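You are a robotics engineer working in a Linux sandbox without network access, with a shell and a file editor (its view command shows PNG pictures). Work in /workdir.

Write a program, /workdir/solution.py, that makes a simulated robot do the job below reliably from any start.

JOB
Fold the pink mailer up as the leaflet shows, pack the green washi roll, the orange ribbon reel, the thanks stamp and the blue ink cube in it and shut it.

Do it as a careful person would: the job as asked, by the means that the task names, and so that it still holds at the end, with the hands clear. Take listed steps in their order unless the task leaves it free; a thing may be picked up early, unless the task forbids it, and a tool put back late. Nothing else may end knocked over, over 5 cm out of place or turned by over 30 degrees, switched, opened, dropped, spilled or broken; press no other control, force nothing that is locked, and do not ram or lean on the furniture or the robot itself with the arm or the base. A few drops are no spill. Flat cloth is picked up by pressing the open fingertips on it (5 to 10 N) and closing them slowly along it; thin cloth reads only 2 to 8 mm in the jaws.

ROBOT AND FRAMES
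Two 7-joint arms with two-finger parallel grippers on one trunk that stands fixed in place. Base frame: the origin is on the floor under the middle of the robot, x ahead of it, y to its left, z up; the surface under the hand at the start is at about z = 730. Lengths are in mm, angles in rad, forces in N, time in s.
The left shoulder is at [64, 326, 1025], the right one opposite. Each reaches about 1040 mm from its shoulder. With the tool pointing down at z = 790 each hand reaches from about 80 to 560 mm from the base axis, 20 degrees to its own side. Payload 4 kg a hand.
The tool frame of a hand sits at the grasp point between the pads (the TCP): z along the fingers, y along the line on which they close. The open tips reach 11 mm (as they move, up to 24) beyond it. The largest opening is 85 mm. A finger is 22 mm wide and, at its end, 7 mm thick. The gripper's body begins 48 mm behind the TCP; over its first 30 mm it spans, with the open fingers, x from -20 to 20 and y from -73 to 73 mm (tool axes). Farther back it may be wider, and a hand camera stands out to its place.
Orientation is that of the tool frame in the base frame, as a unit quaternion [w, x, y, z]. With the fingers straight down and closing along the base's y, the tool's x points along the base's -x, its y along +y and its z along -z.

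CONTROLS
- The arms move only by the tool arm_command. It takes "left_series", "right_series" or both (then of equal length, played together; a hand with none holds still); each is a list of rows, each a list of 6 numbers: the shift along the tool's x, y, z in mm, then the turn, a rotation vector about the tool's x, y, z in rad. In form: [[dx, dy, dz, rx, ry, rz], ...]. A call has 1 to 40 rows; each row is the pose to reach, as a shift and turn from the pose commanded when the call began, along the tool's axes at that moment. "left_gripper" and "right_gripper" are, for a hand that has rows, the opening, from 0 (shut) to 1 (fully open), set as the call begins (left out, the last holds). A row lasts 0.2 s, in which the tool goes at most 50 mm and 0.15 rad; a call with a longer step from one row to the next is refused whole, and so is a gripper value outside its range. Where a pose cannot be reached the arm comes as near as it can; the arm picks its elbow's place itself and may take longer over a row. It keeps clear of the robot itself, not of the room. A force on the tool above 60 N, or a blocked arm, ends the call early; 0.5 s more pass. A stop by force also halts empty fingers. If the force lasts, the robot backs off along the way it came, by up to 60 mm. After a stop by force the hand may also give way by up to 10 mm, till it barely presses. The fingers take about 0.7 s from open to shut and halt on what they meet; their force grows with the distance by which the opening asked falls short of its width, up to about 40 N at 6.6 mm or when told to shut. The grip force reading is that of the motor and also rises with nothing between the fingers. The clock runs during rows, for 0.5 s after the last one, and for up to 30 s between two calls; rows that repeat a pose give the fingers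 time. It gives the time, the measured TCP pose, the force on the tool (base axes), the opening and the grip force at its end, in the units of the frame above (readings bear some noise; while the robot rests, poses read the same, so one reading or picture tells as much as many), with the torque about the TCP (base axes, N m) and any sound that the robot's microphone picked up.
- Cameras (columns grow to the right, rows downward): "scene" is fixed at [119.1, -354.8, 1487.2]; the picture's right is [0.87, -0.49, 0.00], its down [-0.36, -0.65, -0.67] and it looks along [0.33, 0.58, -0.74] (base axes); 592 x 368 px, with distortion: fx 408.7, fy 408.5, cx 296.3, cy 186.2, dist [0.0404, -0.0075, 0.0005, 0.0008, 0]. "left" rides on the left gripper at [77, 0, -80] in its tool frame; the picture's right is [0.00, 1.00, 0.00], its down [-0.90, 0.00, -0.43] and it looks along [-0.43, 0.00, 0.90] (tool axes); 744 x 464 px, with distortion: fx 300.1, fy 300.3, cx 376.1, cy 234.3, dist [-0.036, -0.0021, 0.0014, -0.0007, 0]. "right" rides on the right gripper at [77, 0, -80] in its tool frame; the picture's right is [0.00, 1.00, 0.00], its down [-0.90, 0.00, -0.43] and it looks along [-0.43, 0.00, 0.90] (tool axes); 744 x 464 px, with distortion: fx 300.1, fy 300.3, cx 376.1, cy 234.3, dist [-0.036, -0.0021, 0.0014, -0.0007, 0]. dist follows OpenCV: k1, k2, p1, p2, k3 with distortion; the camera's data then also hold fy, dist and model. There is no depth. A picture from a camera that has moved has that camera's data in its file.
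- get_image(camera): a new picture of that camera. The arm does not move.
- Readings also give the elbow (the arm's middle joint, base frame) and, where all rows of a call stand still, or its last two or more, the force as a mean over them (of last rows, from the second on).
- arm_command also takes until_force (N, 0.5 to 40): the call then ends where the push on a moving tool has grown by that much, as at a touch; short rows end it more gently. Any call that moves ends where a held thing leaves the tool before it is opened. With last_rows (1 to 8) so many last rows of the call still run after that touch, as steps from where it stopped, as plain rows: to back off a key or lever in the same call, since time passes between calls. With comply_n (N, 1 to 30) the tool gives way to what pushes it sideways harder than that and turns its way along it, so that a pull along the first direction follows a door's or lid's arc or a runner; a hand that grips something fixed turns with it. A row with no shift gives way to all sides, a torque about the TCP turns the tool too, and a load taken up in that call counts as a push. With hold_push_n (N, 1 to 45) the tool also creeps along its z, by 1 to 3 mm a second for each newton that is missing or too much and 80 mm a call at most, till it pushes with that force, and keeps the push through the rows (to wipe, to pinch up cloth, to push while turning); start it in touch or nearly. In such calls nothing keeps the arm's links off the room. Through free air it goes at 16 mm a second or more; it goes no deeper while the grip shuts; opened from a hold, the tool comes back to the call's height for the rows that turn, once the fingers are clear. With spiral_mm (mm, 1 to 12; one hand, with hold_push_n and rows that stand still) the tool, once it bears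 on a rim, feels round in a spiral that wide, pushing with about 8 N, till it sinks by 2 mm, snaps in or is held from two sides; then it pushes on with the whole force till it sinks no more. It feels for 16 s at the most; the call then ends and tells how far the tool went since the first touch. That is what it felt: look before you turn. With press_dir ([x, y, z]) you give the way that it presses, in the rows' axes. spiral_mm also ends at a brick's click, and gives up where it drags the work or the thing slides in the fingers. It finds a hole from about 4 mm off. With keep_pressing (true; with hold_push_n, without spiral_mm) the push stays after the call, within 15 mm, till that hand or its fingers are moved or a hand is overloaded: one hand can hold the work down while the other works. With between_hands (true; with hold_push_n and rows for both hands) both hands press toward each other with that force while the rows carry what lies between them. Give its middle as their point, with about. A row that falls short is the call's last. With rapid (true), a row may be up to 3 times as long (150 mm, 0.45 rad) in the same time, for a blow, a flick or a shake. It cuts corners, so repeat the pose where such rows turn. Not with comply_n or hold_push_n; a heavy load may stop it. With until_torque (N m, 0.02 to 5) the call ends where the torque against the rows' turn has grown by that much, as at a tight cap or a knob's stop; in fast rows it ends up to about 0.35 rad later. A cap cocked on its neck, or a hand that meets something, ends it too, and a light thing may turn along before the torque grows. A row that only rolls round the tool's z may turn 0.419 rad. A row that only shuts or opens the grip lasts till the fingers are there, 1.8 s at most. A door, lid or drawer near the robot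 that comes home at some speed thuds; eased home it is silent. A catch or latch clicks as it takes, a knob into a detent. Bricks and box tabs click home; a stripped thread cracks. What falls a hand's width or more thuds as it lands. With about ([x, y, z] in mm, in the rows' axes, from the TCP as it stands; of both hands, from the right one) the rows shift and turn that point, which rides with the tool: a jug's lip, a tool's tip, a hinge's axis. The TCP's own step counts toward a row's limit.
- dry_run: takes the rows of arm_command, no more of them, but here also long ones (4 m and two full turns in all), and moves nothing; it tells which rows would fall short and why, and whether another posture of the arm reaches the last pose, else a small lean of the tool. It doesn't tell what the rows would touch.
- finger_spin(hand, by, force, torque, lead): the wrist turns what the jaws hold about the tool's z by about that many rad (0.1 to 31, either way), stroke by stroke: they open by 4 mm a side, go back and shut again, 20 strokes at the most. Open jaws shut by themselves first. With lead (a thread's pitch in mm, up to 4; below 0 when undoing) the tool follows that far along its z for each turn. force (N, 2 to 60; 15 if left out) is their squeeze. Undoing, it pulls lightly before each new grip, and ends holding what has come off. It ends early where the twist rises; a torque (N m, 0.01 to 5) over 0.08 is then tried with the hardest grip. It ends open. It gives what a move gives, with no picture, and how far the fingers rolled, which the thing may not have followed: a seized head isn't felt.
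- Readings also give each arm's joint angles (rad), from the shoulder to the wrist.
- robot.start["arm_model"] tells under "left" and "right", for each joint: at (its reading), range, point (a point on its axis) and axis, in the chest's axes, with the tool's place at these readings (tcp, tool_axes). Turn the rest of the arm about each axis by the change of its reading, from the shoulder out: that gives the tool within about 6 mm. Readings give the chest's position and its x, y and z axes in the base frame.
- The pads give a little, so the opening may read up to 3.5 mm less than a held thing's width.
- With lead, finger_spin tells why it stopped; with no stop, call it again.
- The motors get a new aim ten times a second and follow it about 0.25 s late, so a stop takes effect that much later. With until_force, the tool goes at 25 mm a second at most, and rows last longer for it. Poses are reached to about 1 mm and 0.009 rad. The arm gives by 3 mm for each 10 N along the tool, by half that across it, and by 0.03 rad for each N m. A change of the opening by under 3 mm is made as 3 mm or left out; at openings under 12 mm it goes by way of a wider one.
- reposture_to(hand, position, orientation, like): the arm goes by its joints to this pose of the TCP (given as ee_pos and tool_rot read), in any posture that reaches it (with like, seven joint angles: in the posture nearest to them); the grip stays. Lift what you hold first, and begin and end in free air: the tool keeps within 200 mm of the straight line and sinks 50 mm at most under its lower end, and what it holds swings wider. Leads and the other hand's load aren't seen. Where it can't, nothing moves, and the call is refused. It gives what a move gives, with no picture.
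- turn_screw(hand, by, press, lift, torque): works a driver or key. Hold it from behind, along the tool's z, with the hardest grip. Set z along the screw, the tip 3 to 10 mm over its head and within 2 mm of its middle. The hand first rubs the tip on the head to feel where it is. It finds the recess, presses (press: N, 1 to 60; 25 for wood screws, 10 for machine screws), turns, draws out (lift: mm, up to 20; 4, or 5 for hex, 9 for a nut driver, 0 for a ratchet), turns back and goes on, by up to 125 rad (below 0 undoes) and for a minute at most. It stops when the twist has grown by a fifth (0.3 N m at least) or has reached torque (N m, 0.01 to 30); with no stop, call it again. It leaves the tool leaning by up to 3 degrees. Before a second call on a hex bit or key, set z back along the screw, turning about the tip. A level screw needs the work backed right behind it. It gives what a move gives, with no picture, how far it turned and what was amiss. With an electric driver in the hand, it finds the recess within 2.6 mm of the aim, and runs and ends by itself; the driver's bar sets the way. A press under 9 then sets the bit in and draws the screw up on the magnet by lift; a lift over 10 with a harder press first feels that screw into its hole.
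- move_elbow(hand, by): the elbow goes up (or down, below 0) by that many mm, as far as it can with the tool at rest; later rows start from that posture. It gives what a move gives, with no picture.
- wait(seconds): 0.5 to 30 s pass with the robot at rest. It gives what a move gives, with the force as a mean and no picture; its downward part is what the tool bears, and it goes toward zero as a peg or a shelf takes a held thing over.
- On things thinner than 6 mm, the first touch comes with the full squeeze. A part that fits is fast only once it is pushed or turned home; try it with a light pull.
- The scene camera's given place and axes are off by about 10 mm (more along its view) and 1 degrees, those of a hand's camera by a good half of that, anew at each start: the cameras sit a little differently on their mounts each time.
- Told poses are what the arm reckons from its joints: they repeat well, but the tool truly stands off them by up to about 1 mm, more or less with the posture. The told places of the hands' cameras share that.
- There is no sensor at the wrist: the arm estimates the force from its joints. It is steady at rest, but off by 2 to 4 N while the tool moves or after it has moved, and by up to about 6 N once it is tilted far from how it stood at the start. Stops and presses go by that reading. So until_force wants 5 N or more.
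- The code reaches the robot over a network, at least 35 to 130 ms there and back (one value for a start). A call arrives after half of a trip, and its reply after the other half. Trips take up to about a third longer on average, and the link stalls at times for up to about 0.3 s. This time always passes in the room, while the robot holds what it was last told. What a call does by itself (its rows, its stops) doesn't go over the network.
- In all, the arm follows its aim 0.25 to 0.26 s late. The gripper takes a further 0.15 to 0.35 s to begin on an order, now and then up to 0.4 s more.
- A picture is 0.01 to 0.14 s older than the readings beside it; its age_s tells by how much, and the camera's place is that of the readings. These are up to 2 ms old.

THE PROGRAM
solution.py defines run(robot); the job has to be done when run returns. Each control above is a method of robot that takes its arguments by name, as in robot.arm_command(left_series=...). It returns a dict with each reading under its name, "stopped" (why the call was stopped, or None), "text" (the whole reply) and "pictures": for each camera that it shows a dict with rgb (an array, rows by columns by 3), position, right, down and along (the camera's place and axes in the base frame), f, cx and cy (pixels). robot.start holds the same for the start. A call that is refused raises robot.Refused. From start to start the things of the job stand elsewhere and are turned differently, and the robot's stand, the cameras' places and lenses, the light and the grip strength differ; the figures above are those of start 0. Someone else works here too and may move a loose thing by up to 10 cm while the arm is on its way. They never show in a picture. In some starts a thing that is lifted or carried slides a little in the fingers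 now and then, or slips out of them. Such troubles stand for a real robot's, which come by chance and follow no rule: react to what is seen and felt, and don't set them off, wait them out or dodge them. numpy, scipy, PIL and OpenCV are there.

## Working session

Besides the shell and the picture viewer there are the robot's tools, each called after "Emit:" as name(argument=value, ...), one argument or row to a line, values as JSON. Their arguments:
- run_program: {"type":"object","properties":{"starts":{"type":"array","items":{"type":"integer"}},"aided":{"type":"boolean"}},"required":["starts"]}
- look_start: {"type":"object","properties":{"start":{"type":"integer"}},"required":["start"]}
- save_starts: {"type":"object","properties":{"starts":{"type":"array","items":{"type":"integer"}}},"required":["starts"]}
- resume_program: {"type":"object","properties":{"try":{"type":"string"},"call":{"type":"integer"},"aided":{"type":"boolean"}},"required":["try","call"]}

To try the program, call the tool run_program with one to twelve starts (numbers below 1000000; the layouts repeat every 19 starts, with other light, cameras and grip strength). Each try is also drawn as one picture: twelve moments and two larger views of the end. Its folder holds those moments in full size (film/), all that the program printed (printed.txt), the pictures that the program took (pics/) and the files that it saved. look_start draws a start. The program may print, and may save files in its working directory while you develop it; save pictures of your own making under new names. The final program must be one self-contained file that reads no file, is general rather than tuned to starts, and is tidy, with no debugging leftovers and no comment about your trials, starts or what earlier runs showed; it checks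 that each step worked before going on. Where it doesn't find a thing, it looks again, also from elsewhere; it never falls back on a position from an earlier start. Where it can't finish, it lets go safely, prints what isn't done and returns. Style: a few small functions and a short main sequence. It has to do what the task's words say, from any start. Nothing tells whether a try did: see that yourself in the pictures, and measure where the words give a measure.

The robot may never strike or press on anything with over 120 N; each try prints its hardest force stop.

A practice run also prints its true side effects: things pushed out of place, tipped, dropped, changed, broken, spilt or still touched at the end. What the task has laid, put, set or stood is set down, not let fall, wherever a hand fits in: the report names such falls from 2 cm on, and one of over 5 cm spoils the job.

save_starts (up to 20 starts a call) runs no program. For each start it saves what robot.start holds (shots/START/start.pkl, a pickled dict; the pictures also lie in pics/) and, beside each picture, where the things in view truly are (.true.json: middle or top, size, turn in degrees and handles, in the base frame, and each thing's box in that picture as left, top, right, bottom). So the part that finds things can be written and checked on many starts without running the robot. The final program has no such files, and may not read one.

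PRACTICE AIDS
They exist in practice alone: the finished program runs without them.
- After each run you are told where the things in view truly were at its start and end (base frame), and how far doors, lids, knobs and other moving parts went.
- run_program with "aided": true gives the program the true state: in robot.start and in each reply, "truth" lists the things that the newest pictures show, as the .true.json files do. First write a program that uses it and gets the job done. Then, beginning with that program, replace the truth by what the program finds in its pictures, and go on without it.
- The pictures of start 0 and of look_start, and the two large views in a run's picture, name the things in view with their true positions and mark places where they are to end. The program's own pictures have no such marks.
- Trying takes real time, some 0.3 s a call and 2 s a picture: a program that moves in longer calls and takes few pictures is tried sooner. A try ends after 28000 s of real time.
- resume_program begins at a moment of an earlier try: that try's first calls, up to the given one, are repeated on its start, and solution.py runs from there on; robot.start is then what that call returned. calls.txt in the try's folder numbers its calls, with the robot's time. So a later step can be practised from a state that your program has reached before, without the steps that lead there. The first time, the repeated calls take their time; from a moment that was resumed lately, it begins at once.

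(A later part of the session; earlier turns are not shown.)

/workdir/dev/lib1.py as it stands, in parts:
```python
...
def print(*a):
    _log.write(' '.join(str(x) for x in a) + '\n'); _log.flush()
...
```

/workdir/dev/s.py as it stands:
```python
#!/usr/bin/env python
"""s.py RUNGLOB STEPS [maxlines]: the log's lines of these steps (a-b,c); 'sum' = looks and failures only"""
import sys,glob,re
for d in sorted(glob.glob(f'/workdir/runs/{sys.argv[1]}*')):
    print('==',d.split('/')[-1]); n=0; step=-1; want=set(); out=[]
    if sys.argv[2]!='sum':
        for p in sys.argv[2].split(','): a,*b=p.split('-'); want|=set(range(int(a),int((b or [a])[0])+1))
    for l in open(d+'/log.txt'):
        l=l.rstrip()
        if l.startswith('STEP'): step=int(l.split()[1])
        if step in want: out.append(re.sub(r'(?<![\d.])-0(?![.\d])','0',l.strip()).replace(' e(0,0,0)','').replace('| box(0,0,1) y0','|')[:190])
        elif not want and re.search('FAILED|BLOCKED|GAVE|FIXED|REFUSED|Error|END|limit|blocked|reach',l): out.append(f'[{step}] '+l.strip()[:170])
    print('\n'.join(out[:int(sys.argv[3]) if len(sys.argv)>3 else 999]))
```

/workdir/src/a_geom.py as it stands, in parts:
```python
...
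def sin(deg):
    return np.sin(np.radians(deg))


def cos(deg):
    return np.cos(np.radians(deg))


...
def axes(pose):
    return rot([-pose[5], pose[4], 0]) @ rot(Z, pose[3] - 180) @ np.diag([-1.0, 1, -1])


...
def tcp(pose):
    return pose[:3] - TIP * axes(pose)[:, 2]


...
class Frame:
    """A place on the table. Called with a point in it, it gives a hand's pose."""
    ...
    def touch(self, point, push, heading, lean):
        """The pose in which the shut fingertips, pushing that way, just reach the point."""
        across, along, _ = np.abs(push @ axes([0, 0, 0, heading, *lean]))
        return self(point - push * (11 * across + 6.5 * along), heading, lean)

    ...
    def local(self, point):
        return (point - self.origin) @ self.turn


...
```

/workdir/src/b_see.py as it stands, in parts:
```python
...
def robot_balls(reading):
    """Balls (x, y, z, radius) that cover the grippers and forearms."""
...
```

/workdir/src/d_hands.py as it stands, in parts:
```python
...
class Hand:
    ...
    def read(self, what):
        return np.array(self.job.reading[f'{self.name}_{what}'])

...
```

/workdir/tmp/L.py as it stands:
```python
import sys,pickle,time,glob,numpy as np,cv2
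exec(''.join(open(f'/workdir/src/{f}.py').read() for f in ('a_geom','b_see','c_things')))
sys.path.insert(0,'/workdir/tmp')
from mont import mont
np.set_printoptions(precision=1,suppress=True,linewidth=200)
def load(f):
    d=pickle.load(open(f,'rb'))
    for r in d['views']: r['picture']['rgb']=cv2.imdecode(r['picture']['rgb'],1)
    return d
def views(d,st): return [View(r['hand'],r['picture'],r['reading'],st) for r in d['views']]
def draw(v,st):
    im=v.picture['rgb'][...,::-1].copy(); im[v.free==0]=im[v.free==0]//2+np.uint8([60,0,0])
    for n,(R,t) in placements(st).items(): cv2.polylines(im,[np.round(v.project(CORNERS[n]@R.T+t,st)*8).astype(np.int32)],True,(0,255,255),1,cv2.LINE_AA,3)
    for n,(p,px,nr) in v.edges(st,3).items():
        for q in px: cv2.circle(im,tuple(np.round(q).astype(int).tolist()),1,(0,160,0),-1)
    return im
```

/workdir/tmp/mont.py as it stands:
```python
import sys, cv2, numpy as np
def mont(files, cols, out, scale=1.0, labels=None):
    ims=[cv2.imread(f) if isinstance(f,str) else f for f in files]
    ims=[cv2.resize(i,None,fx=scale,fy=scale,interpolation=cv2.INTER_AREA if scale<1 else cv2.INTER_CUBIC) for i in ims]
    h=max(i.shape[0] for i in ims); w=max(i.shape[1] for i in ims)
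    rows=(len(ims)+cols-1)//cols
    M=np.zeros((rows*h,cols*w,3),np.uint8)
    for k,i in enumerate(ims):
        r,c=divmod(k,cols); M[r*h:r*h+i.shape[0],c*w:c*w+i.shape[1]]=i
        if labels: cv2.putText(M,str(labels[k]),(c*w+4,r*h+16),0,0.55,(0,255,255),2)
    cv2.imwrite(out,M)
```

Emit:
run_program(
  starts=[210,218,220,221,222,224,225,226],
  aided=true,
)

```text
start 210: the program ran to its end; ended at 619 s after 332 calls; force stops 0; side effects: none; picture: runs/060_start210/film.png
truly, at the start (base frame, mm): pink mailer middle [462.0, 262.0, 731.0], turned -88.0 degrees; green washi roll middle [425.0, -50.0, 743.0], turned 96.0 degrees; pink mailer inside top [466.0, 262.0, 733.0], turned -88.0 degrees; orange ribbon reel middle [533.0, -125.0, 743.0], turned -104.0 degrees; thanks stamp middle [434.0, -135.0, 743.0], turned -78.0 degrees; blue ink cube middle [524.0, -39.0, 743.0], turned -90.0 degrees; pink mailer left back ear middle [552.0, 389.0, 731.0], turned to 0.0 degrees (shut 90.0, open 0.0); pink mailer left outer wall middle [458.0, 392.0, 731.0], turned to 0.0 degrees (shut 90.0, open 0.0); pink mailer back wall middle [558.0, 265.0, 731.0], turned to -0.0 degrees (shut 90.0, open 0.0); pink mailer left wall top middle [457.0, 427.0, 731.0], turned to 0.0 degrees (shut 90.0, open 0.0); pink mailer left lid wing middle [649.0, 379.0, 731.0], turned to 0.0 degrees (shut 90.0, open 0.0); pink mailer left inner wall middle [456.0, 461.0, 731.0], turned to 0.0 degrees (shut 90.0, open 0.0); pink mailer lid middle [652.0, 268.0, 731.0], turned to -0.0 degrees (shut 90.0, open 0.0); bamboo tray middle [479.0, -87.0, 737.0], turned -84.0 degrees; pink mailer left front ear middle [364.0, 382.0, 731.0], turned to -0.0 degrees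 (shut 90.0, open 0.0); pink mailer front wall middle [367.0, 259.0, 731.0], turned to 0.0 degrees (shut 90.0, open 0.0)
truly, at the end (base frame, mm): pink mailer left wall top middle [454.0, 297.0, 795.0], turned to 88.7 degrees (shut 90.0, open 0.0); pink mailer left outer wall middle [454.0, 301.0, 763.0], turned to 89.6 degrees (shut 90.0, open 0.0); pink mailer left lid wing middle [453.0, 287.0, 769.0], turned to 95.0 degrees (shut 90.0, open 0.0); pink mailer left inner wall middle [454.0, 294.0, 764.0], turned to 90.7 degrees (shut 90.0, open 0.0); pink mailer right wall top middle [450.0, 107.0, 795.0], turned to 87.2 degrees (shut 90.0, open 0.0); pink mailer lid middle [452.0, 202.0, 792.0], turned to 91.1 degrees (shut 90.0, open 0.0); pink mailer right lid wing middle [450.0, 117.0, 769.0], turned to 93.1 degrees (shut 90.0, open 0.0); pink mailer right outer wall middle [450.0, 104.0, 763.0], turned to 89.6 degrees (shut 90.0, open 0.0); pink mailer right inner wall middle [450.0, 111.0, 764.0], turned to 92.2 degrees (shut 90.0, open 0.0); pink mailer front wall middle [387.0, 204.0, 763.0], turned to 89.2 degrees (shut 90.0, open 0.0); pink mailer tuck flap middle [390.0, 204.0, 762.0], turned to 88.5 degrees (shut 90.0, open 0.0); pink mailer back wall middle [515.0, 201.0, 763.0], turned to 91.0 degrees (shut 90.0, open 0.0); bamboo tray middle [479.0, -87.0, 737.0], turned -84.0 degrees
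truly, parts that move: pink mailer left back ear turns from 90 (shut) to 0 (open) degrees: 0 at the start, -1.3 to 137.1 on the way, 89.6 at the end; pink mailer left outer wall turns from 90 (shut) to 0 (open) degrees: 0 at the start, 0 to 90.5 on the way, 89.6 at the end; pink mailer back wall turns from 90 (shut) to 0 (open) degrees: -0 at the start, -0.1 to 91.2 on the way, 91 at the end; pink mailer left wall top turns from 90 (shut) to 0 (open) degrees: 0 at the start, 0 to 93.9 on the way, 88.7 at the end; pink mailer left lid wing turns from 90 (shut) to 0 (open) degrees: 0 at the start, -0.5 to 172 on the way, 95 at the end; pink mailer left inner wall turns from 90 (shut) to 0 (open) degrees: 0 at the start, -0.1 to 140.2 on the way, 90.7 at the end; pink mailer lid turns from 90 (shut) to 0 (open) degrees: -0 at the start, -1.1 to 91.1 on the way, 91.1 at the end; pink mailer left front ear turns from 90 (shut) to 0 (open) degrees: -0 at the start, -0 to 138.9 on the way, 89.6 at the end
16 pack the blue ink cube: 2 tries
END

start 218: the program ran to its end; ended at 641 s after 343 calls; force stops 0; side effects: none; picture: runs/060_start218/film.png
truly, at the start (base frame, mm): pink mailer middle [407.0, 60.0, 731.0], turned -109.0 degrees; green washi roll middle [322.0, -369.0, 743.0], turned 170.0 degrees; pink mailer inside top [411.0, 59.0, 733.0], turned -109.0 degrees; orange ribbon reel middle [424.0, -286.0, 743.0], turned -30.0 degrees; thanks stamp middle [407.0, -385.0, 743.0], turned -4.0 degrees; blue ink cube middle [340.0, -271.0, 743.0], turned -16.0 degrees; teal t-shirt middle [638.0, -450.0, 763.0], its own corners (two of the hem, then the upper outer ends) [[559.0, -397.0, 732.0], [734.0, -377.0, 735.0], [705.0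, -445.0, 731.0], [616.0, -453.0, 731.0]], the middle of its top edge [702.0, -467.0, 732.0], 18% lying open; pink mailer right outer wall middle [364.0, -63.0, 731.0], turned to 0.0 degrees (shut 90.0, open 0.0); pink mailer right wall top middle [353.0, -96.0, 731.0], turned to 0.0 degrees (shut 90.0, open 0.0); pink mailer right front ear middle [277.0, -26.0, 731.0], turned to -0.0 degrees (shut 90.0, open 0.0); pink mailer right back ear middle [455.0, -88.0, 731.0], turned to 0.0 degrees (shut 90.0, open 0.0); pink mailer right inner wall middle [342.0, -128.0, 731.0], turned to 0.0 degrees (shut 90.0, open 0.0); pink mailer front wall middle [317.0, 91.0, 731.0], turned to 0.0 degrees (shut 90.0, open 0.0); pink mailer back wall middle [497.0, 29.0, 731.0], turned to -0.0 degrees (shut 90.0, open 0.0); bamboo tray middle [373.0, -328.0, 737.0], turned -10.0 degrees; pink mailer right lid wing middle [551.0, -107.0, 731.0], turned to 0.0 degrees (shut 90.0, open 0.0)
truly, at the end (base frame, mm): pink mailer left wall top middle [452.0, 295.0, 795.0], turned to 87.8 degrees (shut 90.0, open 0.0); pink mailer left outer wall middle [452.0, 298.0, 763.0], turned to 89.6 degrees (shut 90.0, open 0.0); pink mailer left lid wing middle [452.0, 285.0, 769.0], turned to 92.6 degrees (shut 90.0, open 0.0); pink mailer left inner wall middle [452.0, 291.0, 764.0], turned to 91.6 degrees (shut 90.0, open 0.0); pink mailer right wall top middle [455.0, 104.0, 795.0], turned to 87.2 degrees (shut 90.0, open 0.0); pink mailer lid middle [454.0, 200.0, 792.0], turned to 90.9 degrees (shut 90.0, open 0.0); pink mailer right lid wing middle [455.0, 114.0, 769.0], turned to 93.0 degrees (shut 90.0, open 0.0); pink mailer right outer wall middle [455.0, 101.0, 763.0], turned to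 89.6 degrees (shut 90.0, open 0.0); pink mailer right inner wall middle [455.0, 108.0, 764.0], turned to 92.1 degrees (shut 90.0, open 0.0); pink mailer front wall middle [389.0, 199.0, 763.0], turned to 89.2 degrees (shut 90.0, open 0.0); pink mailer tuck flap middle [392.0, 199.0, 762.0], turned to 88.7 degrees (shut 90.0, open 0.0); pink mailer back wall middle [517.0, 201.0, 763.0], turned to 91.2 degrees (shut 90.0, open 0.0); bamboo tray middle [373.0, -328.0, 737.0], turned -10.0 degrees
truly, parts that move: pink mailer right outer wall turns from 90 (shut) to 0 (open) degrees: 0 at the start, 0 to 90.5 on the way, 89.6 at the end; pink mailer right wall top turns from 90 (shut) to 0 (open) degrees: 0 at the start, -0.4 to 93.9 on the way, 87.2 at the end; pink mailer right front ear turns from 90 (shut) to 0 (open) degrees: -0 at the start, -0 to 138.1 on the way, 89.6 at the end; pink mailer right back ear turns from 90 (shut) to 0 (open) degrees: 0 at the start, -1.2 to 137.9 on the way, 89.6 at the end; pink mailer right inner wall turns from 90 (shut) to 0 (open) degrees: 0 at the start, 0 to 142.4 on the way, 92.1 at the end; pink mailer front wall turns from 90 (shut) to 0 (open) degrees: 0 at the start, 0 to 129.7 on the way, 89.2 at the end; pink mailer back wall turns from 90 (shut) to 0 (open) degrees: -0 at the start, -0 to 91.2 on the way, 91.2 at the end; pink mailer right lid wing turns from 90 (shut) to 0 (open) degrees: 0 at the start, 0 to 172 on the way, 93 at the end
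16 pack the blue ink cube: 2 tries
END

start 220: the program ran to its end; ended at 583 s after 322 calls; force stops 0; side effects: none; picture: runs/060_start220/film.png
truly, at the start (base frame, mm): pink mailer middle [369.0, 222.0, 731.0], turned -96.0 degrees; green washi roll middle [417.0, -211.0, 743.0], turned -87.0 degrees; pink mailer inside top [373.0, 222.0, 733.0], turned -96.0 degrees; orange ribbon reel middle [313.0, -129.0, 743.0], turned 73.0 degrees; thanks stamp middle [413.0, -125.0, 743.0], turned 99.0 degrees; blue ink cube middle [317.0, -215.0, 743.0], turned 87.0 degrees; pink mailer back wall middle [464.0, 212.0, 731.0], turned to -0.0 degrees (shut 90.0, open 0.0); pink mailer lid middle [558.0, 203.0, 731.0], turned to -0.0 degrees (shut 90.0, open 0.0); pink mailer left lid wing middle [570.0, 313.0, 731.0], turned to 0.0 degrees (shut 90.0, open 0.0); pink mailer right lid wing middle [548.0, 93.0, 731.0], turned to 0.0 degrees (shut 90.0, open 0.0); pink mailer left back ear middle [475.0, 335.0, 731.0], turned to 0.0 degrees (shut 90.0, open 0.0); pink mailer right back ear middle [450.0, 90.0, 731.0], turned to 0.0 degrees (shut 90.0, open 0.0); pink mailer tuck flap middle [647.0, 194.0, 731.0], turned to -0.0 degrees (shut 90.0, open 0.0); pink mailer left outer wall middle [382.0, 351.0, 731.0], turned to 0.0 degrees (shut 90.0, open 0.0); pink mailer right outer wall middle [356.0, 93.0, 731.0], turned to 0.0 degrees (shut 90.0, open 0.0); teal t-shirt middle [588.0, -350.0, 763.0], its own corners (two of the hem, then the upper outer ends) [[509.0, -297.0, 732.0], [684.0, -277.0, 735.0], [655.0, -345.0, 731.0], [566.0, -353.0, 731.0]], the middle of its top edge [652.0, -367.0, 732.0], 18% lying open
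truly, at the end (base frame, mm): pink mailer left wall top middle [452.0, 296.0, 795.0], turned to 89.1 degrees (shut 90.0, open 0.0); pink mailer left outer wall middle [452.0, 300.0, 763.0], turned to 89.6 degrees (shut 90.0, open 0.0); pink mailer left lid wing middle [452.0, 287.0, 769.0], turned to 93.1 degrees (shut 90.0, open 0.0); pink mailer left inner wall middle [452.0, 293.0, 764.0], turned to 90.2 degrees (shut 90.0, open 0.0); pink mailer right wall top middle [454.0, 106.0, 795.0], turned to 88.2 degrees (shut 90.0, open 0.0); pink mailer lid middle [453.0, 201.0, 792.0], turned to 90.9 degrees (shut 90.0, open 0.0); pink mailer right lid wing middle [454.0, 116.0, 769.0], turned to 93.8 degrees (shut 90.0, open 0.0); pink mailer right outer wall middle [454.0, 103.0, 763.0], turned to 89.6 degrees (shut 90.0, open 0.0); pink mailer right inner wall middle [454.0, 110.0, 764.0], turned to 91.1 degrees (shut 90.0, open 0.0); pink mailer front wall middle [388.0, 200.0, 763.0], turned to 89.2 degrees (shut 90.0, open 0.0); pink mailer tuck flap middle [391.0, 200.0, 762.0], turned to 88.7 degrees (shut 90.0, open 0.0); pink mailer back wall middle [516.0, 202.0, 763.0], turned to 91.2 degrees (shut 90.0, open 0.0); bamboo tray middle [364.0, -170.0, 737.0], turned 93.0 degrees; box leaflet middle [809.0, 229.0, 863.0], turned -89.0 degrees
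truly, parts that move: pink mailer back wall turns from 90 (shut) to 0 (open) degrees: -0 at the start, -0.1 to 91.2 on the way, 91.2 at the end; pink mailer lid turns from 90 (shut) to 0 (open) degrees: -0 at the start, -0 to 91 on the way, 90.9 at the end; pink mailer left lid wing turns from 90 (shut) to 0 (open) degrees: 0 at the start, 0 to 172 on the way, 93.1 at the end; pink mailer right lid wing turns from 90 (shut) to 0 (open) degrees: 0 at the start, 0 to 172 on the way, 93.8 at the end; pink mailer left back ear turns from 90 (shut) to 0 (open) degrees: 0 at the start, -0.6 to 136.1 on the way, 89.6 at the end; pink mailer right back ear turns from 90 (shut) to 0 (open) degrees: 0 at the start, -0.6 to 138.1 on the way, 89.6 at the end; pink mailer tuck flap turns from 90 (shut) to 0 (open) degrees: -0 at the start, -0 to 117.2 on the way, 88.7 at the end; pink mailer left outer wall turns from 90 (shut) to 0 (open) degrees: 0 at the start, 0 to 90.5 on the way, 89.6 at the end
END

start 221: the program ran to its end; ended at 607 s after 333 calls; force stops 0; side effects: none; picture: runs/060_start221/film.png
truly, at the start (base frame, mm): pink mailer middle [400.0, 142.0, 731.0], turned -58.0 degrees; green washi roll middle [327.0, -138.0, 743.0], turned 90.0 degrees; pink mailer inside top [403.0, 144.0, 733.0], turned -58.0 degrees; orange ribbon reel middle [426.0, -225.0, 743.0], turned -110.0 degrees; thanks stamp middle [326.0, -224.0, 743.0], turned -84.0 degrees; blue ink cube middle [427.0, -139.0, 743.0], turned -96.0 degrees; pink mailer back wall middle [481.0, 192.0, 731.0], turned to -0.0 degrees (shut 90.0, open 0.0); pink mailer lid middle [561.0, 242.0, 731.0], turned to -0.0 degrees (shut 90.0, open 0.0); pink mailer right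 back ear middle [545.0, 86.0, 731.0], turned to 0.0 degrees (shut 90.0, open 0.0); pink mailer right lid wing middle [620.0, 148.0, 731.0], turned to 0.0 degrees (shut 90.0, open 0.0); pink mailer left back ear middle [415.0, 297.0, 731.0], turned to 0.0 degrees (shut 90.0, open 0.0); pink mailer left lid wing middle [504.0, 336.0, 731.0], turned to 0.0 degrees (shut 90.0, open 0.0); pink mailer tuck flap middle [638.0, 289.0, 731.0], turned to -0.0 degrees (shut 90.0, open 0.0); pink mailer right outer wall middle [468.0, 32.0, 731.0], turned to 0.0 degrees (shut 90.0, open 0.0); pink mailer left outer wall middle [332.0, 253.0, 731.0], turned to 0.0 degrees (shut 90.0, open 0.0); pink mailer right wall top middle [486.0, 2.0, 731.0], turned to 0.0 degrees (shut 90.0, open 0.0)
truly, at the end (base frame, mm): pink mailer left wall top middle [456.0, 294.0, 795.0], turned to 88.9 degrees (shut 90.0, open 0.0); pink mailer left outer wall middle [456.0, 297.0, 763.0], turned to 89.6 degrees (shut 90.0, open 0.0); pink mailer left lid wing middle [456.0, 284.0, 769.0], turned to 93.8 degrees (shut 90.0, open 0.0); pink mailer left inner wall middle [456.0, 290.0, 764.0], turned to 90.4 degrees (shut 90.0, open 0.0); pink mailer right wall top middle [459.0, 103.0, 795.0], turned to 86.5 degrees (shut 90.0, open 0.0); pink mailer lid middle [458.0, 199.0, 792.0], turned to 91.0 degrees (shut 90.0, open 0.0); pink mailer right lid wing middle [458.0, 113.0, 769.0], turned to 93.2 degrees (shut 90.0, open 0.0); pink mailer right outer wall middle [459.0, 100.0, 763.0], turned to 89.6 degrees (shut 90.0, open 0.0); pink mailer right inner wall middle [459.0, 107.0, 764.0], turned to 92.8 degrees (shut 90.0, open 0.0); pink mailer front wall middle [393.0, 198.0, 763.0], turned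 to 89.2 degrees (shut 90.0, open 0.0); pink mailer tuck flap middle [396.0, 198.0, 762.0], turned to 88.6 degrees (shut 90.0, open 0.0); pink mailer back wall middle [521.0, 200.0, 763.0], turned to 91.1 degrees (shut 90.0, open 0.0); bamboo tray middle [377.0, -182.0, 737.0], turned -90.0 degrees
truly, parts that move: pink mailer back wall turns from 90 (shut) to 0 (open) degrees: -0 at the start, -0 to 91.2 on the way, 91.1 at the end; pink mailer lid turns from 90 (shut) to 0 (open) degrees: -0 at the start, -0.4 to 91 on the way, 91 at the end; pink mailer right back ear turns from 90 (shut) to 0 (open) degrees: 0 at the start, -1.4 to 136.7 on the way, 89.6 at the end; pink mailer right lid wing turns from 90 (shut) to 0 (open) degrees: 0 at the start, 0 to 172 on the way, 93.2 at the end; pink mailer left back ear turns from 90 (shut) to 0 (open) degrees: 0 at the start, -1.4 to 136.7 on the way, 89.6 at the end; pink mailer left lid wing turns from 90 (shut) to 0 (open) degrees: 0 at the start, 0 to 172 on the way, 93.8 at the end; pink mailer tuck flap turns from 90 (shut) to 0 (open) degrees: -0 at the start, -0 to 119 on the way, 88.6 at the end; pink mailer right outer wall turns from 90 (shut) to 0 (open) degrees: 0 at the start, 0 to 90.5 on the way, 89.6 at the end
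END

start 222: the program ran to its end; ended at 673 s after 354 calls; force stops 1, the hardest at 60 N; side effects: none; picture: runs/060_start222/film.png
truly, at the start (base frame, mm): pink mailer middle [391.0, 138.0, 731.0], turned -119.0 degrees; green washi roll middle [327.0, -165.0, 743.0], turned 93.0 degrees; pink mailer inside top [395.0, 136.0, 733.0], turned -119.0 degrees; orange ribbon reel middle [431.0, -246.0, 743.0], turned -107.0 degrees; thanks stamp middle [331.0, -251.0, 743.0], turned -81.0 degrees; blue ink cube middle [427.0, -160.0, 743.0], turned -93.0 degrees; pink mailer lid middle [557.0, 46.0, 731.0], turned to -0.0 degrees (shut 90.0, open 0.0); pink mailer back wall middle [475.0, 92.0, 731.0], turned to -0.0 degrees (shut 90.0, open 0.0); pink mailer left lid wing middle [612.0, 141.0, 731.0], turned to 0.0 degrees (shut 90.0, open 0.0); pink mailer left back ear middle [534.0, 200.0, 731.0], turned to 0.0 degrees (shut 90.0, open 0.0); pink mailer tuck flap middle [635.0, 1.0, 731.0], turned to -0.0 degrees (shut 90.0, open 0.0); pink mailer right lid wing middle [504.0, -51.0, 731.0], turned to 0.0 degrees (shut 90.0, open 0.0); pink mailer right back ear middle [413.0, -16.0, 731.0], turned to 0.0 degrees (shut 90.0, open 0.0); box leaflet middle [812.0, 93.0, 863.0], turned -90.0 degrees; pink mailer left outer wall middle [455.0, 252.0, 731.0], turned to 0.0 degrees (shut 90.0, open 0.0); bamboo tray middle [379.0, -205.0, 737.0], turned -87.0 degrees
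truly, at the end (base frame, mm): pink mailer left wall top middle [445.0, 301.0, 795.0], turned to 89.3 degrees (shut 90.0, open 0.0); pink mailer left outer wall middle [444.0, 304.0, 763.0], turned to 89.6 degrees (shut 90.0, open 0.0); pink mailer left lid wing middle [445.0, 291.0, 769.0], turned to 94.7 degrees (shut 90.0, open 0.0); pink mailer left inner wall middle [445.0, 297.0, 764.0], turned to 90.0 degrees (shut 90.0, open 0.0); pink mailer right wall top middle [449.0, 111.0, 795.0], turned to 86.0 degrees (shut 90.0, open 0.0); pink mailer lid middle [447.0, 206.0, 792.0], turned to 91.0 degrees (shut 90.0, open 0.0); pink mailer right lid wing middle [448.0, 120.0, 769.0], turned to 93.2 degrees (shut 90.0, open 0.0); pink mailer right outer wall middle [449.0, 107.0, 763.0], turned to 89.6 degrees (shut 90.0, open 0.0); pink mailer right inner wall middle [449.0, 114.0, 764.0], turned to 93.3 degrees (shut 90.0, open 0.0); pink mailer front wall middle [382.0, 204.0, 763.0], turned to 89.2 degrees (shut 90.0, open 0.0); pink mailer tuck flap middle [385.0, 204.0, 762.0], turned to 88.6 degrees (shut 90.0, open 0.0); pink mailer back wall middle [510.0, 207.0, 763.0], turned to 91.1 degrees (shut 90.0, open 0.0); bamboo tray middle [379.0, -205.0, 737.0], turned -87.0 degrees
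truly, parts that move: pink mailer lid turns from 90 (shut) to 0 (open) degrees: -0 at the start, -1 to 91 on the way, 91 at the end; pink mailer back wall turns from 90 (shut) to 0 (open) degrees: -0 at the start, -0.1 to 91.2 on the way, 91.1 at the end; pink mailer left lid wing turns from 90 (shut) to 0 (open) degrees: 0 at the start, -0.1 to 172 on the way, 94.7 at the end; pink mailer left back ear turns from 90 (shut) to 0 (open) degrees: 0 at the start, -1.3 to 135.4 on the way, 89.6 at the end; pink mailer tuck flap turns from 90 (shut) to 0 (open) degrees: -0 at the start, -0 to 118.6 on the way, 88.6 at the end; pink mailer right lid wing turns from 90 (shut) to 0 (open) degrees: 0 at the start, 0 to 172 on the way, 93.2 at the end; pink mailer right back ear turns from 90 (shut) to 0 (open) degrees: 0 at the start, -1.3 to 137.7 on the way, 89.6 at the end; pink mailer left outer wall turns from 90 (shut) to 0 (open) degrees: 0 at the start, -0.1 to 90.5 on the way, 89.6 at the end
1 lift the front wall: 3 tries
END

start 224: the program ran to its end; ended at 610 s after 321 calls; force stops 0; side effects: none; picture: runs/060_start224/film.png
truly, at the start (base frame, mm): pink mailer middle [390.0, 147.0, 731.0], turned -105.0 degrees; green washi roll middle [321.0, -300.0, 743.0], turned -159.0 degrees; pink mailer inside top [394.0, 146.0, 733.0], turned -105.0 degrees; orange ribbon reel middle [365.0, -176.0, 743.0], turned 1.0 degrees; thanks stamp middle [401.0, -269.0, 743.0], turned 27.0 degrees; blue ink cube middle [285.0, -207.0, 743.0], turned 15.0 degrees; teal t-shirt middle [588.0, -399.0, 763.0], its own corners (two of the hem, then the upper outer ends) [[509.0, -347.0, 732.0], [684.0, -326.0, 735.0], [655.0, -395.0,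 731.0], [567.0, -403.0, 731.0]], the middle of its top edge [652.0, -416.0, 732.0], 18% lying open; wooden heart middle [749.0, -360.0, 739.0], turned -75.0 degrees; pink mailer back wall middle [482.0, 123.0, 731.0], turned to -0.0 degrees (shut 90.0, open 0.0); pink mailer right back ear middle [450.0, 4.0, 731.0], turned to 0.0 degrees (shut 90.0, open 0.0); pink mailer right outer wall middle [357.0, 21.0, 731.0], turned to 0.0 degrees (shut 90.0, open 0.0); pink mailer lid middle [573.0, 100.0, 731.0], turned to -0.0 degrees (shut 90.0, open 0.0); pink mailer right lid wing middle [547.0, -8.0, 731.0], turned to 0.0 degrees (shut 90.0, open 0.0); pink mailer right wall top middle [348.0, -12.0, 731.0], turned to 0.0 degrees (shut 90.0, open 0.0); pink mailer left back ear middle [512.0, 243.0, 731.0], turned to 0.0 degrees (shut 90.0, open 0.0); bamboo tray middle [343.0, -238.0, 737.0], turned 21.0 degrees
truly, at the end (base frame, mm): pink mailer middle [455.0, 203.0, 731.0], turned -90.0 degrees; pink mailer left wall top middle [455.0, 298.0, 795.0], turned to 87.9 degrees (shut 90.0, open 0.0); pink mailer left outer wall middle [455.0, 301.0, 763.0], turned to 89.6 degrees (shut 90.0, open 0.0); pink mailer left lid wing middle [455.0, 288.0, 769.0], turned to 94.1 degrees (shut 90.0, open 0.0); pink mailer left inner wall middle [455.0, 294.0, 764.0], turned to 91.5 degrees (shut 90.0, open 0.0); pink mailer right wall top middle [455.0, 107.0, 795.0], turned to 82.9 degrees (shut 90.0, open 0.0); pink mailer lid middle [456.0, 203.0, 792.0], turned to 91.0 degrees (shut 90.0, open 0.0); pink mailer right lid wing middle [455.0, 117.0, 769.0], turned to 93.6 degrees (shut 90.0, open 0.0); pink mailer right outer wall middle [455.0, 104.0, 763.0], turned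 to 89.6 degrees (shut 90.0, open 0.0); pink mailer right inner wall middle [455.0, 111.0, 764.0], turned to 96.4 degrees (shut 90.0, open 0.0); pink mailer front wall middle [391.0, 203.0, 763.0], turned to 89.2 degrees (shut 90.0, open 0.0); pink mailer tuck flap middle [394.0, 203.0, 762.0], turned to 88.6 degrees (shut 90.0, open 0.0); pink mailer back wall middle [519.0, 202.0, 763.0], turned to 91.2 degrees (shut 90.0, open 0.0); bamboo tray middle [343.0, -238.0, 737.0], turned 21.0 degrees
truly, parts that move: pink mailer back wall turns from 90 (shut) to 0 (open) degrees: -0 at the start, -0 to 91.2 on the way, 91.2 at the end; pink mailer right back ear turns from 90 (shut) to 0 (open) degrees: 0 at the start, -1.3 to 137.3 on the way, 89.6 at the end; pink mailer right outer wall turns from 90 (shut) to 0 (open) degrees: 0 at the start, -0.1 to 90.6 on the way, 89.6 at the end; pink mailer lid turns from 90 (shut) to 0 (open) degrees: -0 at the start, -0.6 to 91 on the way, 91 at the end; pink mailer right lid wing turns from 90 (shut) to 0 (open) degrees: 0 at the start, 0 to 172 on the way, 93.6 at the end; pink mailer right wall top turns from 90 (shut) to 0 (open) degrees: 0 at the start, -0.4 to 89 on the way, 82.9 at the end; pink mailer left back ear turns from 90 (shut) to 0 (open) degrees: 0 at the start, -1.3 to 136.9 on the way, 89.6 at the end; pink mailer left inner wall turns from 90 (shut) to 0 (open) degrees: 0 at the start, 0 to 142.5 on the way, 91.5 at the end
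END

start 225: the program ran to its end; ended at 604 s after 322 calls; force stops 0; side effects: none; picture: runs/060_start225/film.png
truly, at the start (base frame, mm): pink mailer middle [354.0, 119.0, 731.0], turned -97.0 degrees; green washi roll middle [315.0, -213.0, 743.0], turned 94.0 degrees; pink mailer inside top [358.0, 118.0, 733.0], turned -97.0 degrees; orange ribbon reel middle [421.0, -293.0, 743.0], turned -106.0 degrees; thanks stamp middle [321.0, -299.0, 743.0], turned -80.0 degrees; blue ink cube middle [415.0, -207.0, 743.0], turned -92.0 degrees; teal t-shirt middle [588.0, -449.0, 763.0], its own corners (two of the hem, then the upper outer ends) [[509.0, -397.0, 732.0], [684.0, -376.0, 735.0], [655.0, -445.0, 731.0], [567.0, -453.0, 731.0]], the middle of its top edge [652.0, -466.0, 732.0], 18% lying open; pink mailer right back ear middle [432.0, -15.0, 731.0], turned to 0.0 degrees (shut 90.0, open 0.0); pink mailer back wall middle [449.0, 107.0, 731.0], turned to -0.0 degrees (shut 90.0, open 0.0); pink mailer right lid wing middle [530.0, -14.0, 731.0], turned to 0.0 degrees (shut 90.0, open 0.0); pink mailer lid middle [542.0, 95.0, 731.0], turned to -0.0 degrees (shut 90.0, open 0.0); pink mailer right outer wall middle [338.0, -10.0, 731.0], turned to 0.0 degrees (shut 90.0, open 0.0); bamboo tray middle [368.0, -253.0, 737.0], turned -86.0 degrees; pink mailer right wall top middle [334.0, -45.0, 731.0], turned to 0.0 degrees (shut 90.0, open 0.0); pink mailer right inner wall middle [330.0, -79.0, 731.0], turned to 0.0 degrees (shut 90.0, open 0.0); pink mailer tuck flap middle [632.0, 84.0, 731.0], turned to -0.0 degrees (shut 90.0, open 0.0)
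truly, at the end (base frame, mm): pink mailer left wall top middle [451.0, 296.0, 795.0], turned to 87.6 degrees (shut 90.0, open 0.0); pink mailer left outer wall middle [451.0, 299.0, 763.0], turned to 89.6 degrees (shut 90.0, open 0.0); pink mailer left lid wing middle [451.0, 286.0, 769.0], turned to 93.6 degrees (shut 90.0, open 0.0); pink mailer left inner wall middle [451.0, 292.0, 764.0], turned to 91.7 degrees (shut 90.0, open 0.0); pink mailer right wall top middle [456.0, 106.0, 795.0], turned to 88.1 degrees (shut 90.0, open 0.0); pink mailer lid middle [454.0, 201.0, 792.0], turned to 91.0 degrees (shut 90.0, open 0.0); pink mailer right lid wing middle [456.0, 115.0, 769.0], turned to 93.6 degrees (shut 90.0, open 0.0); pink mailer right outer wall middle [456.0, 102.0, 763.0], turned to 89.6 degrees (shut 90.0, open 0.0); pink mailer right inner wall middle [456.0, 109.0, 764.0], turned to 91.3 degrees (shut 90.0, open 0.0); pink mailer front wall middle [389.0, 199.0, 763.0], turned to 89.3 degrees (shut 90.0, open 0.0); pink mailer tuck flap middle [392.0, 199.0, 762.0], turned to 88.6 degrees (shut 90.0, open 0.0); pink mailer back wall middle [517.0, 202.0, 763.0], turned to 91.1 degrees (shut 90.0, open 0.0); bamboo tray middle [368.0, -253.0, 737.0], turned -86.0 degrees; box leaflet middle [820.0, 50.0, 863.0], turned -78.0 degrees
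truly, parts that move: pink mailer right back ear turns from 90 (shut) to 0 (open) degrees: 0 at the start, -1.4 to 137.2 on the way, 89.6 at the end; pink mailer back wall turns from 90 (shut) to 0 (open) degrees: -0 at the start, -0 to 91.2 on the way, 91.1 at the end; pink mailer right lid wing turns from 90 (shut) to 0 (open) degrees: 0 at the start, 0 to 172 on the way, 93.6 at the end; pink mailer lid turns from 90 (shut) to 0 (open) degrees: -0 at the start, -0.8 to 91 on the way, 91 at the end; pink mailer right outer wall turns from 90 (shut) to 0 (open) degrees: 0 at the start, 0 to 90.5 on the way, 89.6 at the end; pink mailer right wall top turns from 90 (shut) to 0 (open) degrees: 0 at the start, -0.4 to 93.8 on the way, 88.1 at the end; pink mailer right inner wall turns from 90 (shut) to 0 (open) degrees: 0 at the start, 0 to 144.8 on the way, 91.3 at the end; pink mailer tuck flap turns from 90 (shut) to 0 (open) degrees: -0 at the start, -0 to 120.7 on the way, 88.6 at the end
END

start 226: the program ran to its end; ended at 621 s after 329 calls; force stops 0; side effects: none; picture: runs/060_start226/film.png
truly, at the start (base frame, mm): pink mailer middle [503.0, 195.0, 732.0], turned -101.0 degrees; green washi roll middle [468.0, -144.0, 743.0], turned -6.0 degrees; pink mailer inside top [507.0, 194.0, 733.0], turned -101.0 degrees; orange ribbon reel middle [373.0, -235.0, 743.0], turned 154.0 degrees; thanks stamp middle [383.0, -136.0, 743.0], turned -180.0 degrees; blue ink cube middle [458.0, -244.0, 743.0], turned 168.0 degrees; pink mailer back wall middle [597.0, 177.0, 731.0], turned to 0.0 degrees (shut 90.0, open 0.0); pink mailer front wall middle [409.0, 213.0, 732.0], turned to -0.0 degrees (shut 90.0, open 0.0); pink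 mailer right outer wall middle [479.0, 67.0, 732.0], turned to -0.0 degrees (shut 90.0, open 0.0); pink mailer right back ear middle [572.0, 56.0, 731.0], turned to 0.0 degrees (shut 90.0, open 0.0); pink mailer left outer wall middle [527.0, 323.0, 732.0], turned to -0.0 degrees (shut 90.0, open 0.0); pink mailer right wall top middle [472.0, 33.0, 732.0], turned to 0.0 degrees (shut 90.0, open 0.0); pink mailer right front ear middle [387.0, 91.0, 732.0], turned to -0.0 degrees (shut 90.0, open 0.0); bamboo tray middle [420.0, -190.0, 737.0], turned 174.0 degrees; pink mailer left back ear middle [619.0, 299.0, 732.0], turned to 0.0 degrees (shut 90.0, open 0.0); pink mailer left front ear middle [434.0, 334.0, 732.0], turned to -0.0 degrees (shut 90.0, open 0.0)
truly, at the end (base frame, mm): pink mailer left wall top middle [455.0, 296.0, 795.0], turned to 82.9 degrees (shut 90.0, open 0.0); pink mailer left outer wall middle [455.0, 299.0, 763.0], turned to 89.6 degrees (shut 90.0, open 0.0); pink mailer left lid wing middle [455.0, 285.0, 769.0], turned to 95.2 degrees (shut 90.0, open 0.0); pink mailer left inner wall middle [455.0, 292.0, 764.0], turned to 96.4 degrees (shut 90.0, open 0.0); pink mailer right wall top middle [457.0, 105.0, 795.0], turned to 76.0 degrees (shut 90.0, open 0.0); pink mailer lid middle [456.0, 200.0, 792.0], turned to 91.0 degrees (shut 90.0, open 0.0); pink mailer right outer wall middle [457.0, 102.0, 763.0], turned to 89.7 degrees (shut 90.0, open 0.0); pink mailer right lid wing middle [457.0, 116.0, 769.0], turned to 95.8 degrees (shut 90.0, open 0.0); pink mailer right inner wall middle [457.0, 109.0, 765.0], turned to 103.2 degrees (shut 90.0, open 0.0); pink mailer front wall middle [392.0, 200.0, 763.0], turned to 89.2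 degrees (shut 90.0, open 0.0); pink mailer tuck flap middle [395.0, 200.0, 762.0], turned to 88.6 degrees (shut 90.0, open 0.0); pink mailer back wall middle [519.0, 201.0, 763.0], turned to 91.2 degrees (shut 90.0, open 0.0); bamboo tray middle [420.0, -190.0, 737.0], turned 174.0 degrees
truly, parts that move: pink mailer back wall turns from 90 (shut) to 0 (open) degrees: 0 at the start, 0 to 91.2 on the way, 91.2 at the end; pink mailer front wall turns from 90 (shut) to 0 (open) degrees: -0 at the start, -0 to 129.7 on the way, 89.2 at the end; pink mailer right outer wall turns from 90 (shut) to 0 (open) degrees: -0 at the start, -0.1 to 90.5 on the way, 89.7 at the end; pink mailer right back ear turns from 90 (shut) to 0 (open) degrees: 0 at the start, -0.5 to 136.4 on the way, 89.6 at the end; pink mailer left outer wall turns from 90 (shut) to 0 (open) degrees: -0 at the start, -0.1 to 90.5 on the way, 89.6 at the end; pink mailer right wall top turns from 90 (shut) to 0 (open) degrees: 0 at the start, -0.4 to 82.6 on the way, 76 at the end; pink mailer right front ear turns from 90 (shut) to 0 (open) degrees: -0 at the start, -0 to 138.1 on the way, 89.6 at the end; pink mailer left back ear turns from 90 (shut) to 0 (open) degrees: 0 at the start, -0.5 to 136.9 on the way, 89.6 at the end
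18 pack the green washi roll: 2 tries
END
```

```bash
cd /workdir && cp solution.py tmp/solution_060.py; mkdir -p tmp/src060 && cp src/*.py tmp/src060/; python dev/s.py 060_start210 16 22 | cut -c1-150; python dev/s.py 060_start218 16 16 | cut -c1-150; python dev/s.py 060_start226 18 20 | cut -c1-150
```

```text
== 060_start210
STEP 16 pack the blue ink cube try 1 t=367 real=831
204 t370 r(-63,-351,271;180) e(2,0,1) F(2,-1,0) w85 | box(-1,-1,1) y0
FIND 205 blue ink cube [522.5 -38.8  -0.3] err -1,0,0
206 t372 r(59,-240,109;180) e(1,-1,-1) F(1,-1,2) w64 | box(-1,-1,1) y0
FIND 207 blue ink cube [523.6 -38.3  90.8] err 0,1,1
208 t378 r(60,-239,8;181) e(0,-1,0) F(0,0,0) w64 | box(-1,-1,1) y0 cube(17,-252,13;-83,t0)
209 t380 r(60,-239,8;181) e(0,-1,0) F(0,1,0) w32 | box(-1,-1,1) y0
210 t382 r(60,-239,8;181) e(0,-1,0) F(0,1,0) w64 | box(-1,-1,1) y0
211 t384 r(60,-239,111;181) e(0,0,1) F(2,-1,0) w64 | box(-1,-1,1) y0
FAILED pack the blue ink cube
STEP 16 pack the blue ink cube try 2 t=384 real=852
212 t386 r(-63,-350,271;180) e(1,1,1) F(2,0,0) w85 | box(-1,-1,1) y0
FIND 213 blue ink cube [480.2 -50.6   8.3] err -2,0,1
214 t388 r(17,-251,111;188) e(1,0,1) F(3,0,0) w64 | box(-1,-1,1) y0
FIND 215 blue ink cube [481.2 -50.    7.5] err -1,1,1
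216 t394 r(18,-251,9;188) e(1,0,1) F(2,1,-1) w64 | box(-1,-1,1) y0
217 t396 r(18,-251,9;188) e(1,0,1) F(2,1,0) w40 | box(-1,-1,1) y0
218 t397 r(17,-251,101;188) e(0,0,1) F(1,-1,0) w40 | box(-1,-1,1) y0 cube(16,-251,105;-82,t0)
219 t400 r(-29,27,99;180) e(1,-1,-1) F(1,1,0) w40 | box(-1,-1,1) y0 cube(-30,27,103;-90,t0)
220 t402 r(24,28,27;180) e(1,0,-1) F(2,-1,-2) w40 | box(-1,-1,1) y0 cube(23,28,32;-91,t0)
221 t404 r(31,28,8;180) e(-2,0,6) F(1,-1,0) w40 | box(-1,-1,1) y0 cube(30,28,12;-91,t0)  !! stopped in row 7 (right hand): the force on the tool chang
222 t406 r(30,27,7;180) e(0,-1,0) F(1,0,-1) w49 | box(-1,-1,1) y0
== 060_start218
STEP 16 pack the blue ink cube try 1 t=388 real=864
216 t391 r(-65,-351,270;180) F(1,-1,2) w85 | box(1,-1,1) y0
FIND 217 blue ink cube [ 339.5 -270.1   74.5] err -1,1,0
218 t395 r(-127,-471,110;74) e(-1,0,0) F(1,-1,0) w64 | box(1,-1,1) y0
FIND 219 blue ink cube [ 340.6 -269.6   74.7] err 1,1,1
220 t400 r(-125,-471,8;74) F(0,-2,1) w64 | box(1,-1,1) y0 cube(-117,-518,13;-13,t0)
221 t402 r(-125,-471,8;74) F(0,-2,1) w32 | box(1,-1,1) y0
222 t404 r(-125,-471,8;74) F(0,-2,1) w64 | box(1,-1,1) y0
223 t405 r(-126,-471,110;75) e(-1,0,0) F(1,0,-1) w64 | box(1,-1,1) y0
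FAILED pack the blue ink cube
STEP 16 pack the blue ink cube try 2 t=405 real=886
224 t409 r(-65,-351,270;180) F(1,-1,1) w85 | box(1,-1,1) y0
FIND 225 blue ink cube [ 348.4 -315.5   77.5] err 0,1,1
226 t413 r(-118,-517,110;77) e(-1,0,0) F(0,-1,1) w64 | box(1,-1,1) y0
FIND 227 blue ink cube [ 349.4 -314.8   77.4] err 1,2,0
228 t418 r(-116,-516,8;77) F(-1,-1,2) w64 | box(1,-1,1) y0
== 060_start226
STEP 18 pack the green washi roll try 1 t=430 real=934
231 t432 r(-65,-350,270;180) e(0,1,0) F(-2,0,-4) w85 | box(0,-1,1) y0
FIND 232 green washi roll [ 467.6 -144.5   -0.8] err 0,0,0
233 t434 r(4,-363,110;180) e(1,0,0) F(-3,1,-2) w24 | box(0,-1,1) y0
FIND 234 green washi roll [ 468.6 -144.4    1.1] err 1,0,0
235 t440 r(4,-363,10;180) e(1,0,0) F(-2,0,-4) w24 | box(0,-1,1) y0 roll(-95,-344,13;-14,t0)
236 t441 r(5,-362,10;180) e(1,1,0) F(-2,0,-4) w5 | box(0,-1,1) y0
237 t443 r(5,-362,10;180) e(1,1,0) F(-2,0,-4) w24 | box(0,-1,1) y0
238 t444 r(5,-362,110;180) e(1,1,0) F(-1,0,-3) w24 | box(0,-1,1) y0
FAILED pack the green washi roll
STEP 18 pack the green washi roll try 2 t=444 real=952
239 t446 r(-64,-350,270;180) e(1,1,0) F(-4,0,-2) w85 | box(0,-1,1) y0
FIND 240 green washi roll [ 369.8 -143.1   -0.8] err 0,0,0
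241 t448 r(-94,-361,110;180) e(1,1,0) F(0,0,-1) w24 | box(0,-1,1) y0
FIND 242 green washi roll [ 370.7 -143.    -0.5] err 1,0,0
243 t453 r(-93,-362,10;180) e(1,0,0) F(0,0,-1) w24 | box(0,-1,1) y0
244 t456 r(-94,-361,10;180) e(1,0,0) F(-1,-1,-2) w11 | box(0,-1,1) y0
245 t457 r(-93,-361,100;180) e(1,0,0) F(-2,-1,-3) w11 | box(0,-1,1) y0 roll(-93,-343,103;-16,t0)
246 t460 r(-30,30,100;180) e(0,1,0) F(-2,1,-2) w11 | box(0,-1,1) y0 roll(-31,48,103;-16,t0)
247 t462 r(-27,29,31;180) F(-2,-1,-1) w11 | box(0,-1,1) y0 roll(-27,47,34;-16,t0)
```

```bash
cd /workdir && python dev/s.py 060_start222 1 60 | cut -c1-165 | grep -vE '^(3[0-9]) t'
```

```text
== 060_start222
STEP 1 lift the front wall try 1 t=33 real=67
15 t37 l(35,-10,130;30) e(-1,0,0) F(1,0,2) | box(-1,-1,1) y0
16 t38 l(35,-10,9;30) e(-1,0,-1) F(2,-1,3) | box(-1,-1,1) y0
17 t40 l(36,-10,7;30) e(0,0,-3) F(-7,1,28) | box(-1,-1,1) y0
18 t42 l(36,-10,7;30) e(5,0,9) F(5,-2,27) | box(-1,-1,1) y0
LOOK 20 n=[75, 66] at(392.2,138.6,-29.1)  err(1.2,0.6,-0.1)
21 t43 r(-142,-30,110;61) F(-1,-1,-1) H(5,-2,27) | box(-1,-1,1) y0
22 t46 r(-133,-30,4;61) e(-7,0,5) F(-9,-2,7) H(5,-2,27) | box(-1,-1,1) y0
23 t48 r(-131,-30,4;61) e(-6,0,5) F(-20,0,6) H(5,-2,27) | box(-1,-1,1) y0
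24 t50 r(-122,-35,19;62) e(-17,-5,-37) F(0,-1,0) | box(10,-1,1) y3  !! stopped in row 9 (left hand): the force on the tool passed its limit at 60 N (the readings are
BLOCKED stopped in row 9 (left hand): the force on the tool passed its limit at 60 N (the readings are from after the stop); the commanded pose is now the measured o
25 t51 l(33,16,51;30) e(0,0,-1) F(0,-2,1) | box(10,-1,1) y3
26 t52 r(-114,-48,68;62) e(0,-1,1) F(-1,0,-1) | box(10,-1,1) y3
27 t53 r(-113,-47,109;62) e(1,0,-1) F(-2,0,-1) | box(10,-1,1) y3
28 t57 r(56,-162,210;178) e(0,1,0) F(-1,-1,-2) | box(10,-1,1) y3
29 t58 l(33,16,109;30) e(0,0,-1) F(0,-1,1) | box(10,-1,1) y3
LOOK 34 n=[237, 237] at(400.9,133.4,-25.8)  err(-0.1,0.4,0.2)
STEP 1 lift the front wall try 2 t=64 real=140
LOOK 40 n=[73, 194] at(401.7,132.4,-25.8)  err(-0.3,0.4,0.2)
41 t81 r(-142,-29,110;64) e(0,1,0) F(-1,-1,-1) H(4,-1,26) | box(0,1,1) y0
42 t84 r(-132,-29,4;64) e(-7,1,5) F(-9,0,6) H(4,0,28) | box(0,1,1) y0
43 t87 r(-131,-29,4;65) e(-6,1,5) F(-19,1,6) H(3,0,27) |
44 t92 r(-40,-30,39;64) e(64,0,-17) F(-1,1,-1) H(8,3,27) | box(12,0,1) y3 F=6
45 t94 r(-110,-30,69;64) F(0,0,-1) H(6,3,28) | box(12,0,1) y3
LOOK 47 n=[70, 35] at(412.6,127.4,-22.7) F=7 err(0.6,0.4,0.3)
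FAILED lift the front wall
STEP 1 lift the front wall try 3 t=94 real=217
48 t97 r(-142,-30,110;67) F(-2,1,-1) H(5,2,28) | box(0,-1,1) y0
49 t101 r(-139,-31,4;68) e(-14,-1,3) F(-18,0,4) H(6,2,27) | box(0,-1,1) y0
50 t103 r(-139,-31,4;68) e(-14,-1,3) F(-20,1,5) H(7,1,28) | box(0,-1,1) y0
51 t108 r(-93,-32,58;68) e(11,-2,3) F(-9,-7,11) H(7,3,29) | box(2,-1,1) y1 F=70
52 t110 r(-156,-30,82;67) e(3,-1,-2) F(-1,-1,-2) H(5,2,27) | box(2,-1,1) y1 F=33
LOOK 54 n=[58, 39] at(415.0,125.7,-22.0) F=34 err(1.0,-0.3,-0.0)
```

```bash
cd /workdir && cat > tmp/c5.py <<'E'
exec(open('/workdir/tmp/L.py').read())
def rd(pl,pr):
    r={}
    for h,p in (('left',pl),('right',pr)):
        r[h+'_tool_rot']=np.roll(Rotation.from_matrix(axes(p)).as_quat(),1); r[h+'_ee_pos']=tcp(p); r[h+'_gripper_width']=0; r[h+'_elbow']=tcp(p)-330*axes(p)[:,2]
    return r
def gap(pl,pr):
    b=robot_balls(rd(pl,pr)); a,c=b[:len(b)//2],b[len(b)//2:]
    return (np.linalg.norm(a[:,None,:3]-c[None,:,:3],axis=2)-a[:,None,3]-c[None,:,3]).min()
for u in (36,20,8,0):
  out=[]
  for yaw in (-31,0,32):
    box=Frame(400,150,yaw); pl=np.r_[box((u,-10,7),0)[:3],30,10,28]
    lift=[box.touch(np.array([-64+10,-30,0])-(62.5*cos(a))*X+(62.5*sin(a)+3)*Z,X,90,(8,-15)) for a in (0,30,57,70)]
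    cre=[box.touch((-63-42*cos(a),-45,42*sin(a)),X,90,(-5,-20)) for a in (90,110,130)]+[box.touch((-60,-45,45),X,90,(-5,-20))]
    b=robot_balls(rd(pl,lift[0])); b=b[:len(b)//2]; loc=np.array([box.local(q) for q in b[:,:3]])
    wall=np.array([[-64-62.5*cos(a),1.5+62.5*sin(a)] for a in (100,115,130,135)])
    w=(np.linalg.norm(loc[:,None][...,[0,2]]-wall[None],axis=2)-b[:,3,None]).min()
    out.append(f'yaw{yaw}: lift {min(gap(pl,p) for p in lift):.0f} crease {min(gap(pl,p) for p in cre):.0f} wall {w:.0f}')
  print(u,' | '.join(out))
E
python tmp/c5.py
```

```text
36 yaw-31: lift 18 crease 21 wall 7 | yaw0: lift 54 crease 51 wall 35 | yaw32: lift 66 crease 55 wall 52
20 yaw-31: lift 6 crease 11 wall -2 | yaw0: lift 41 crease 38 wall 21 | yaw32: lift 52 crease 43 wall 37
8 yaw-31: lift -2 crease 4 wall -8 | yaw0: lift 31 crease 29 wall 11 | yaw32: lift 42 crease 34 wall 26
0 yaw-31: lift -7 crease 1 wall -13 | yaw0: lift 25 crease 23 wall 4 | yaw32: lift 36 crease 29 wall 19
```

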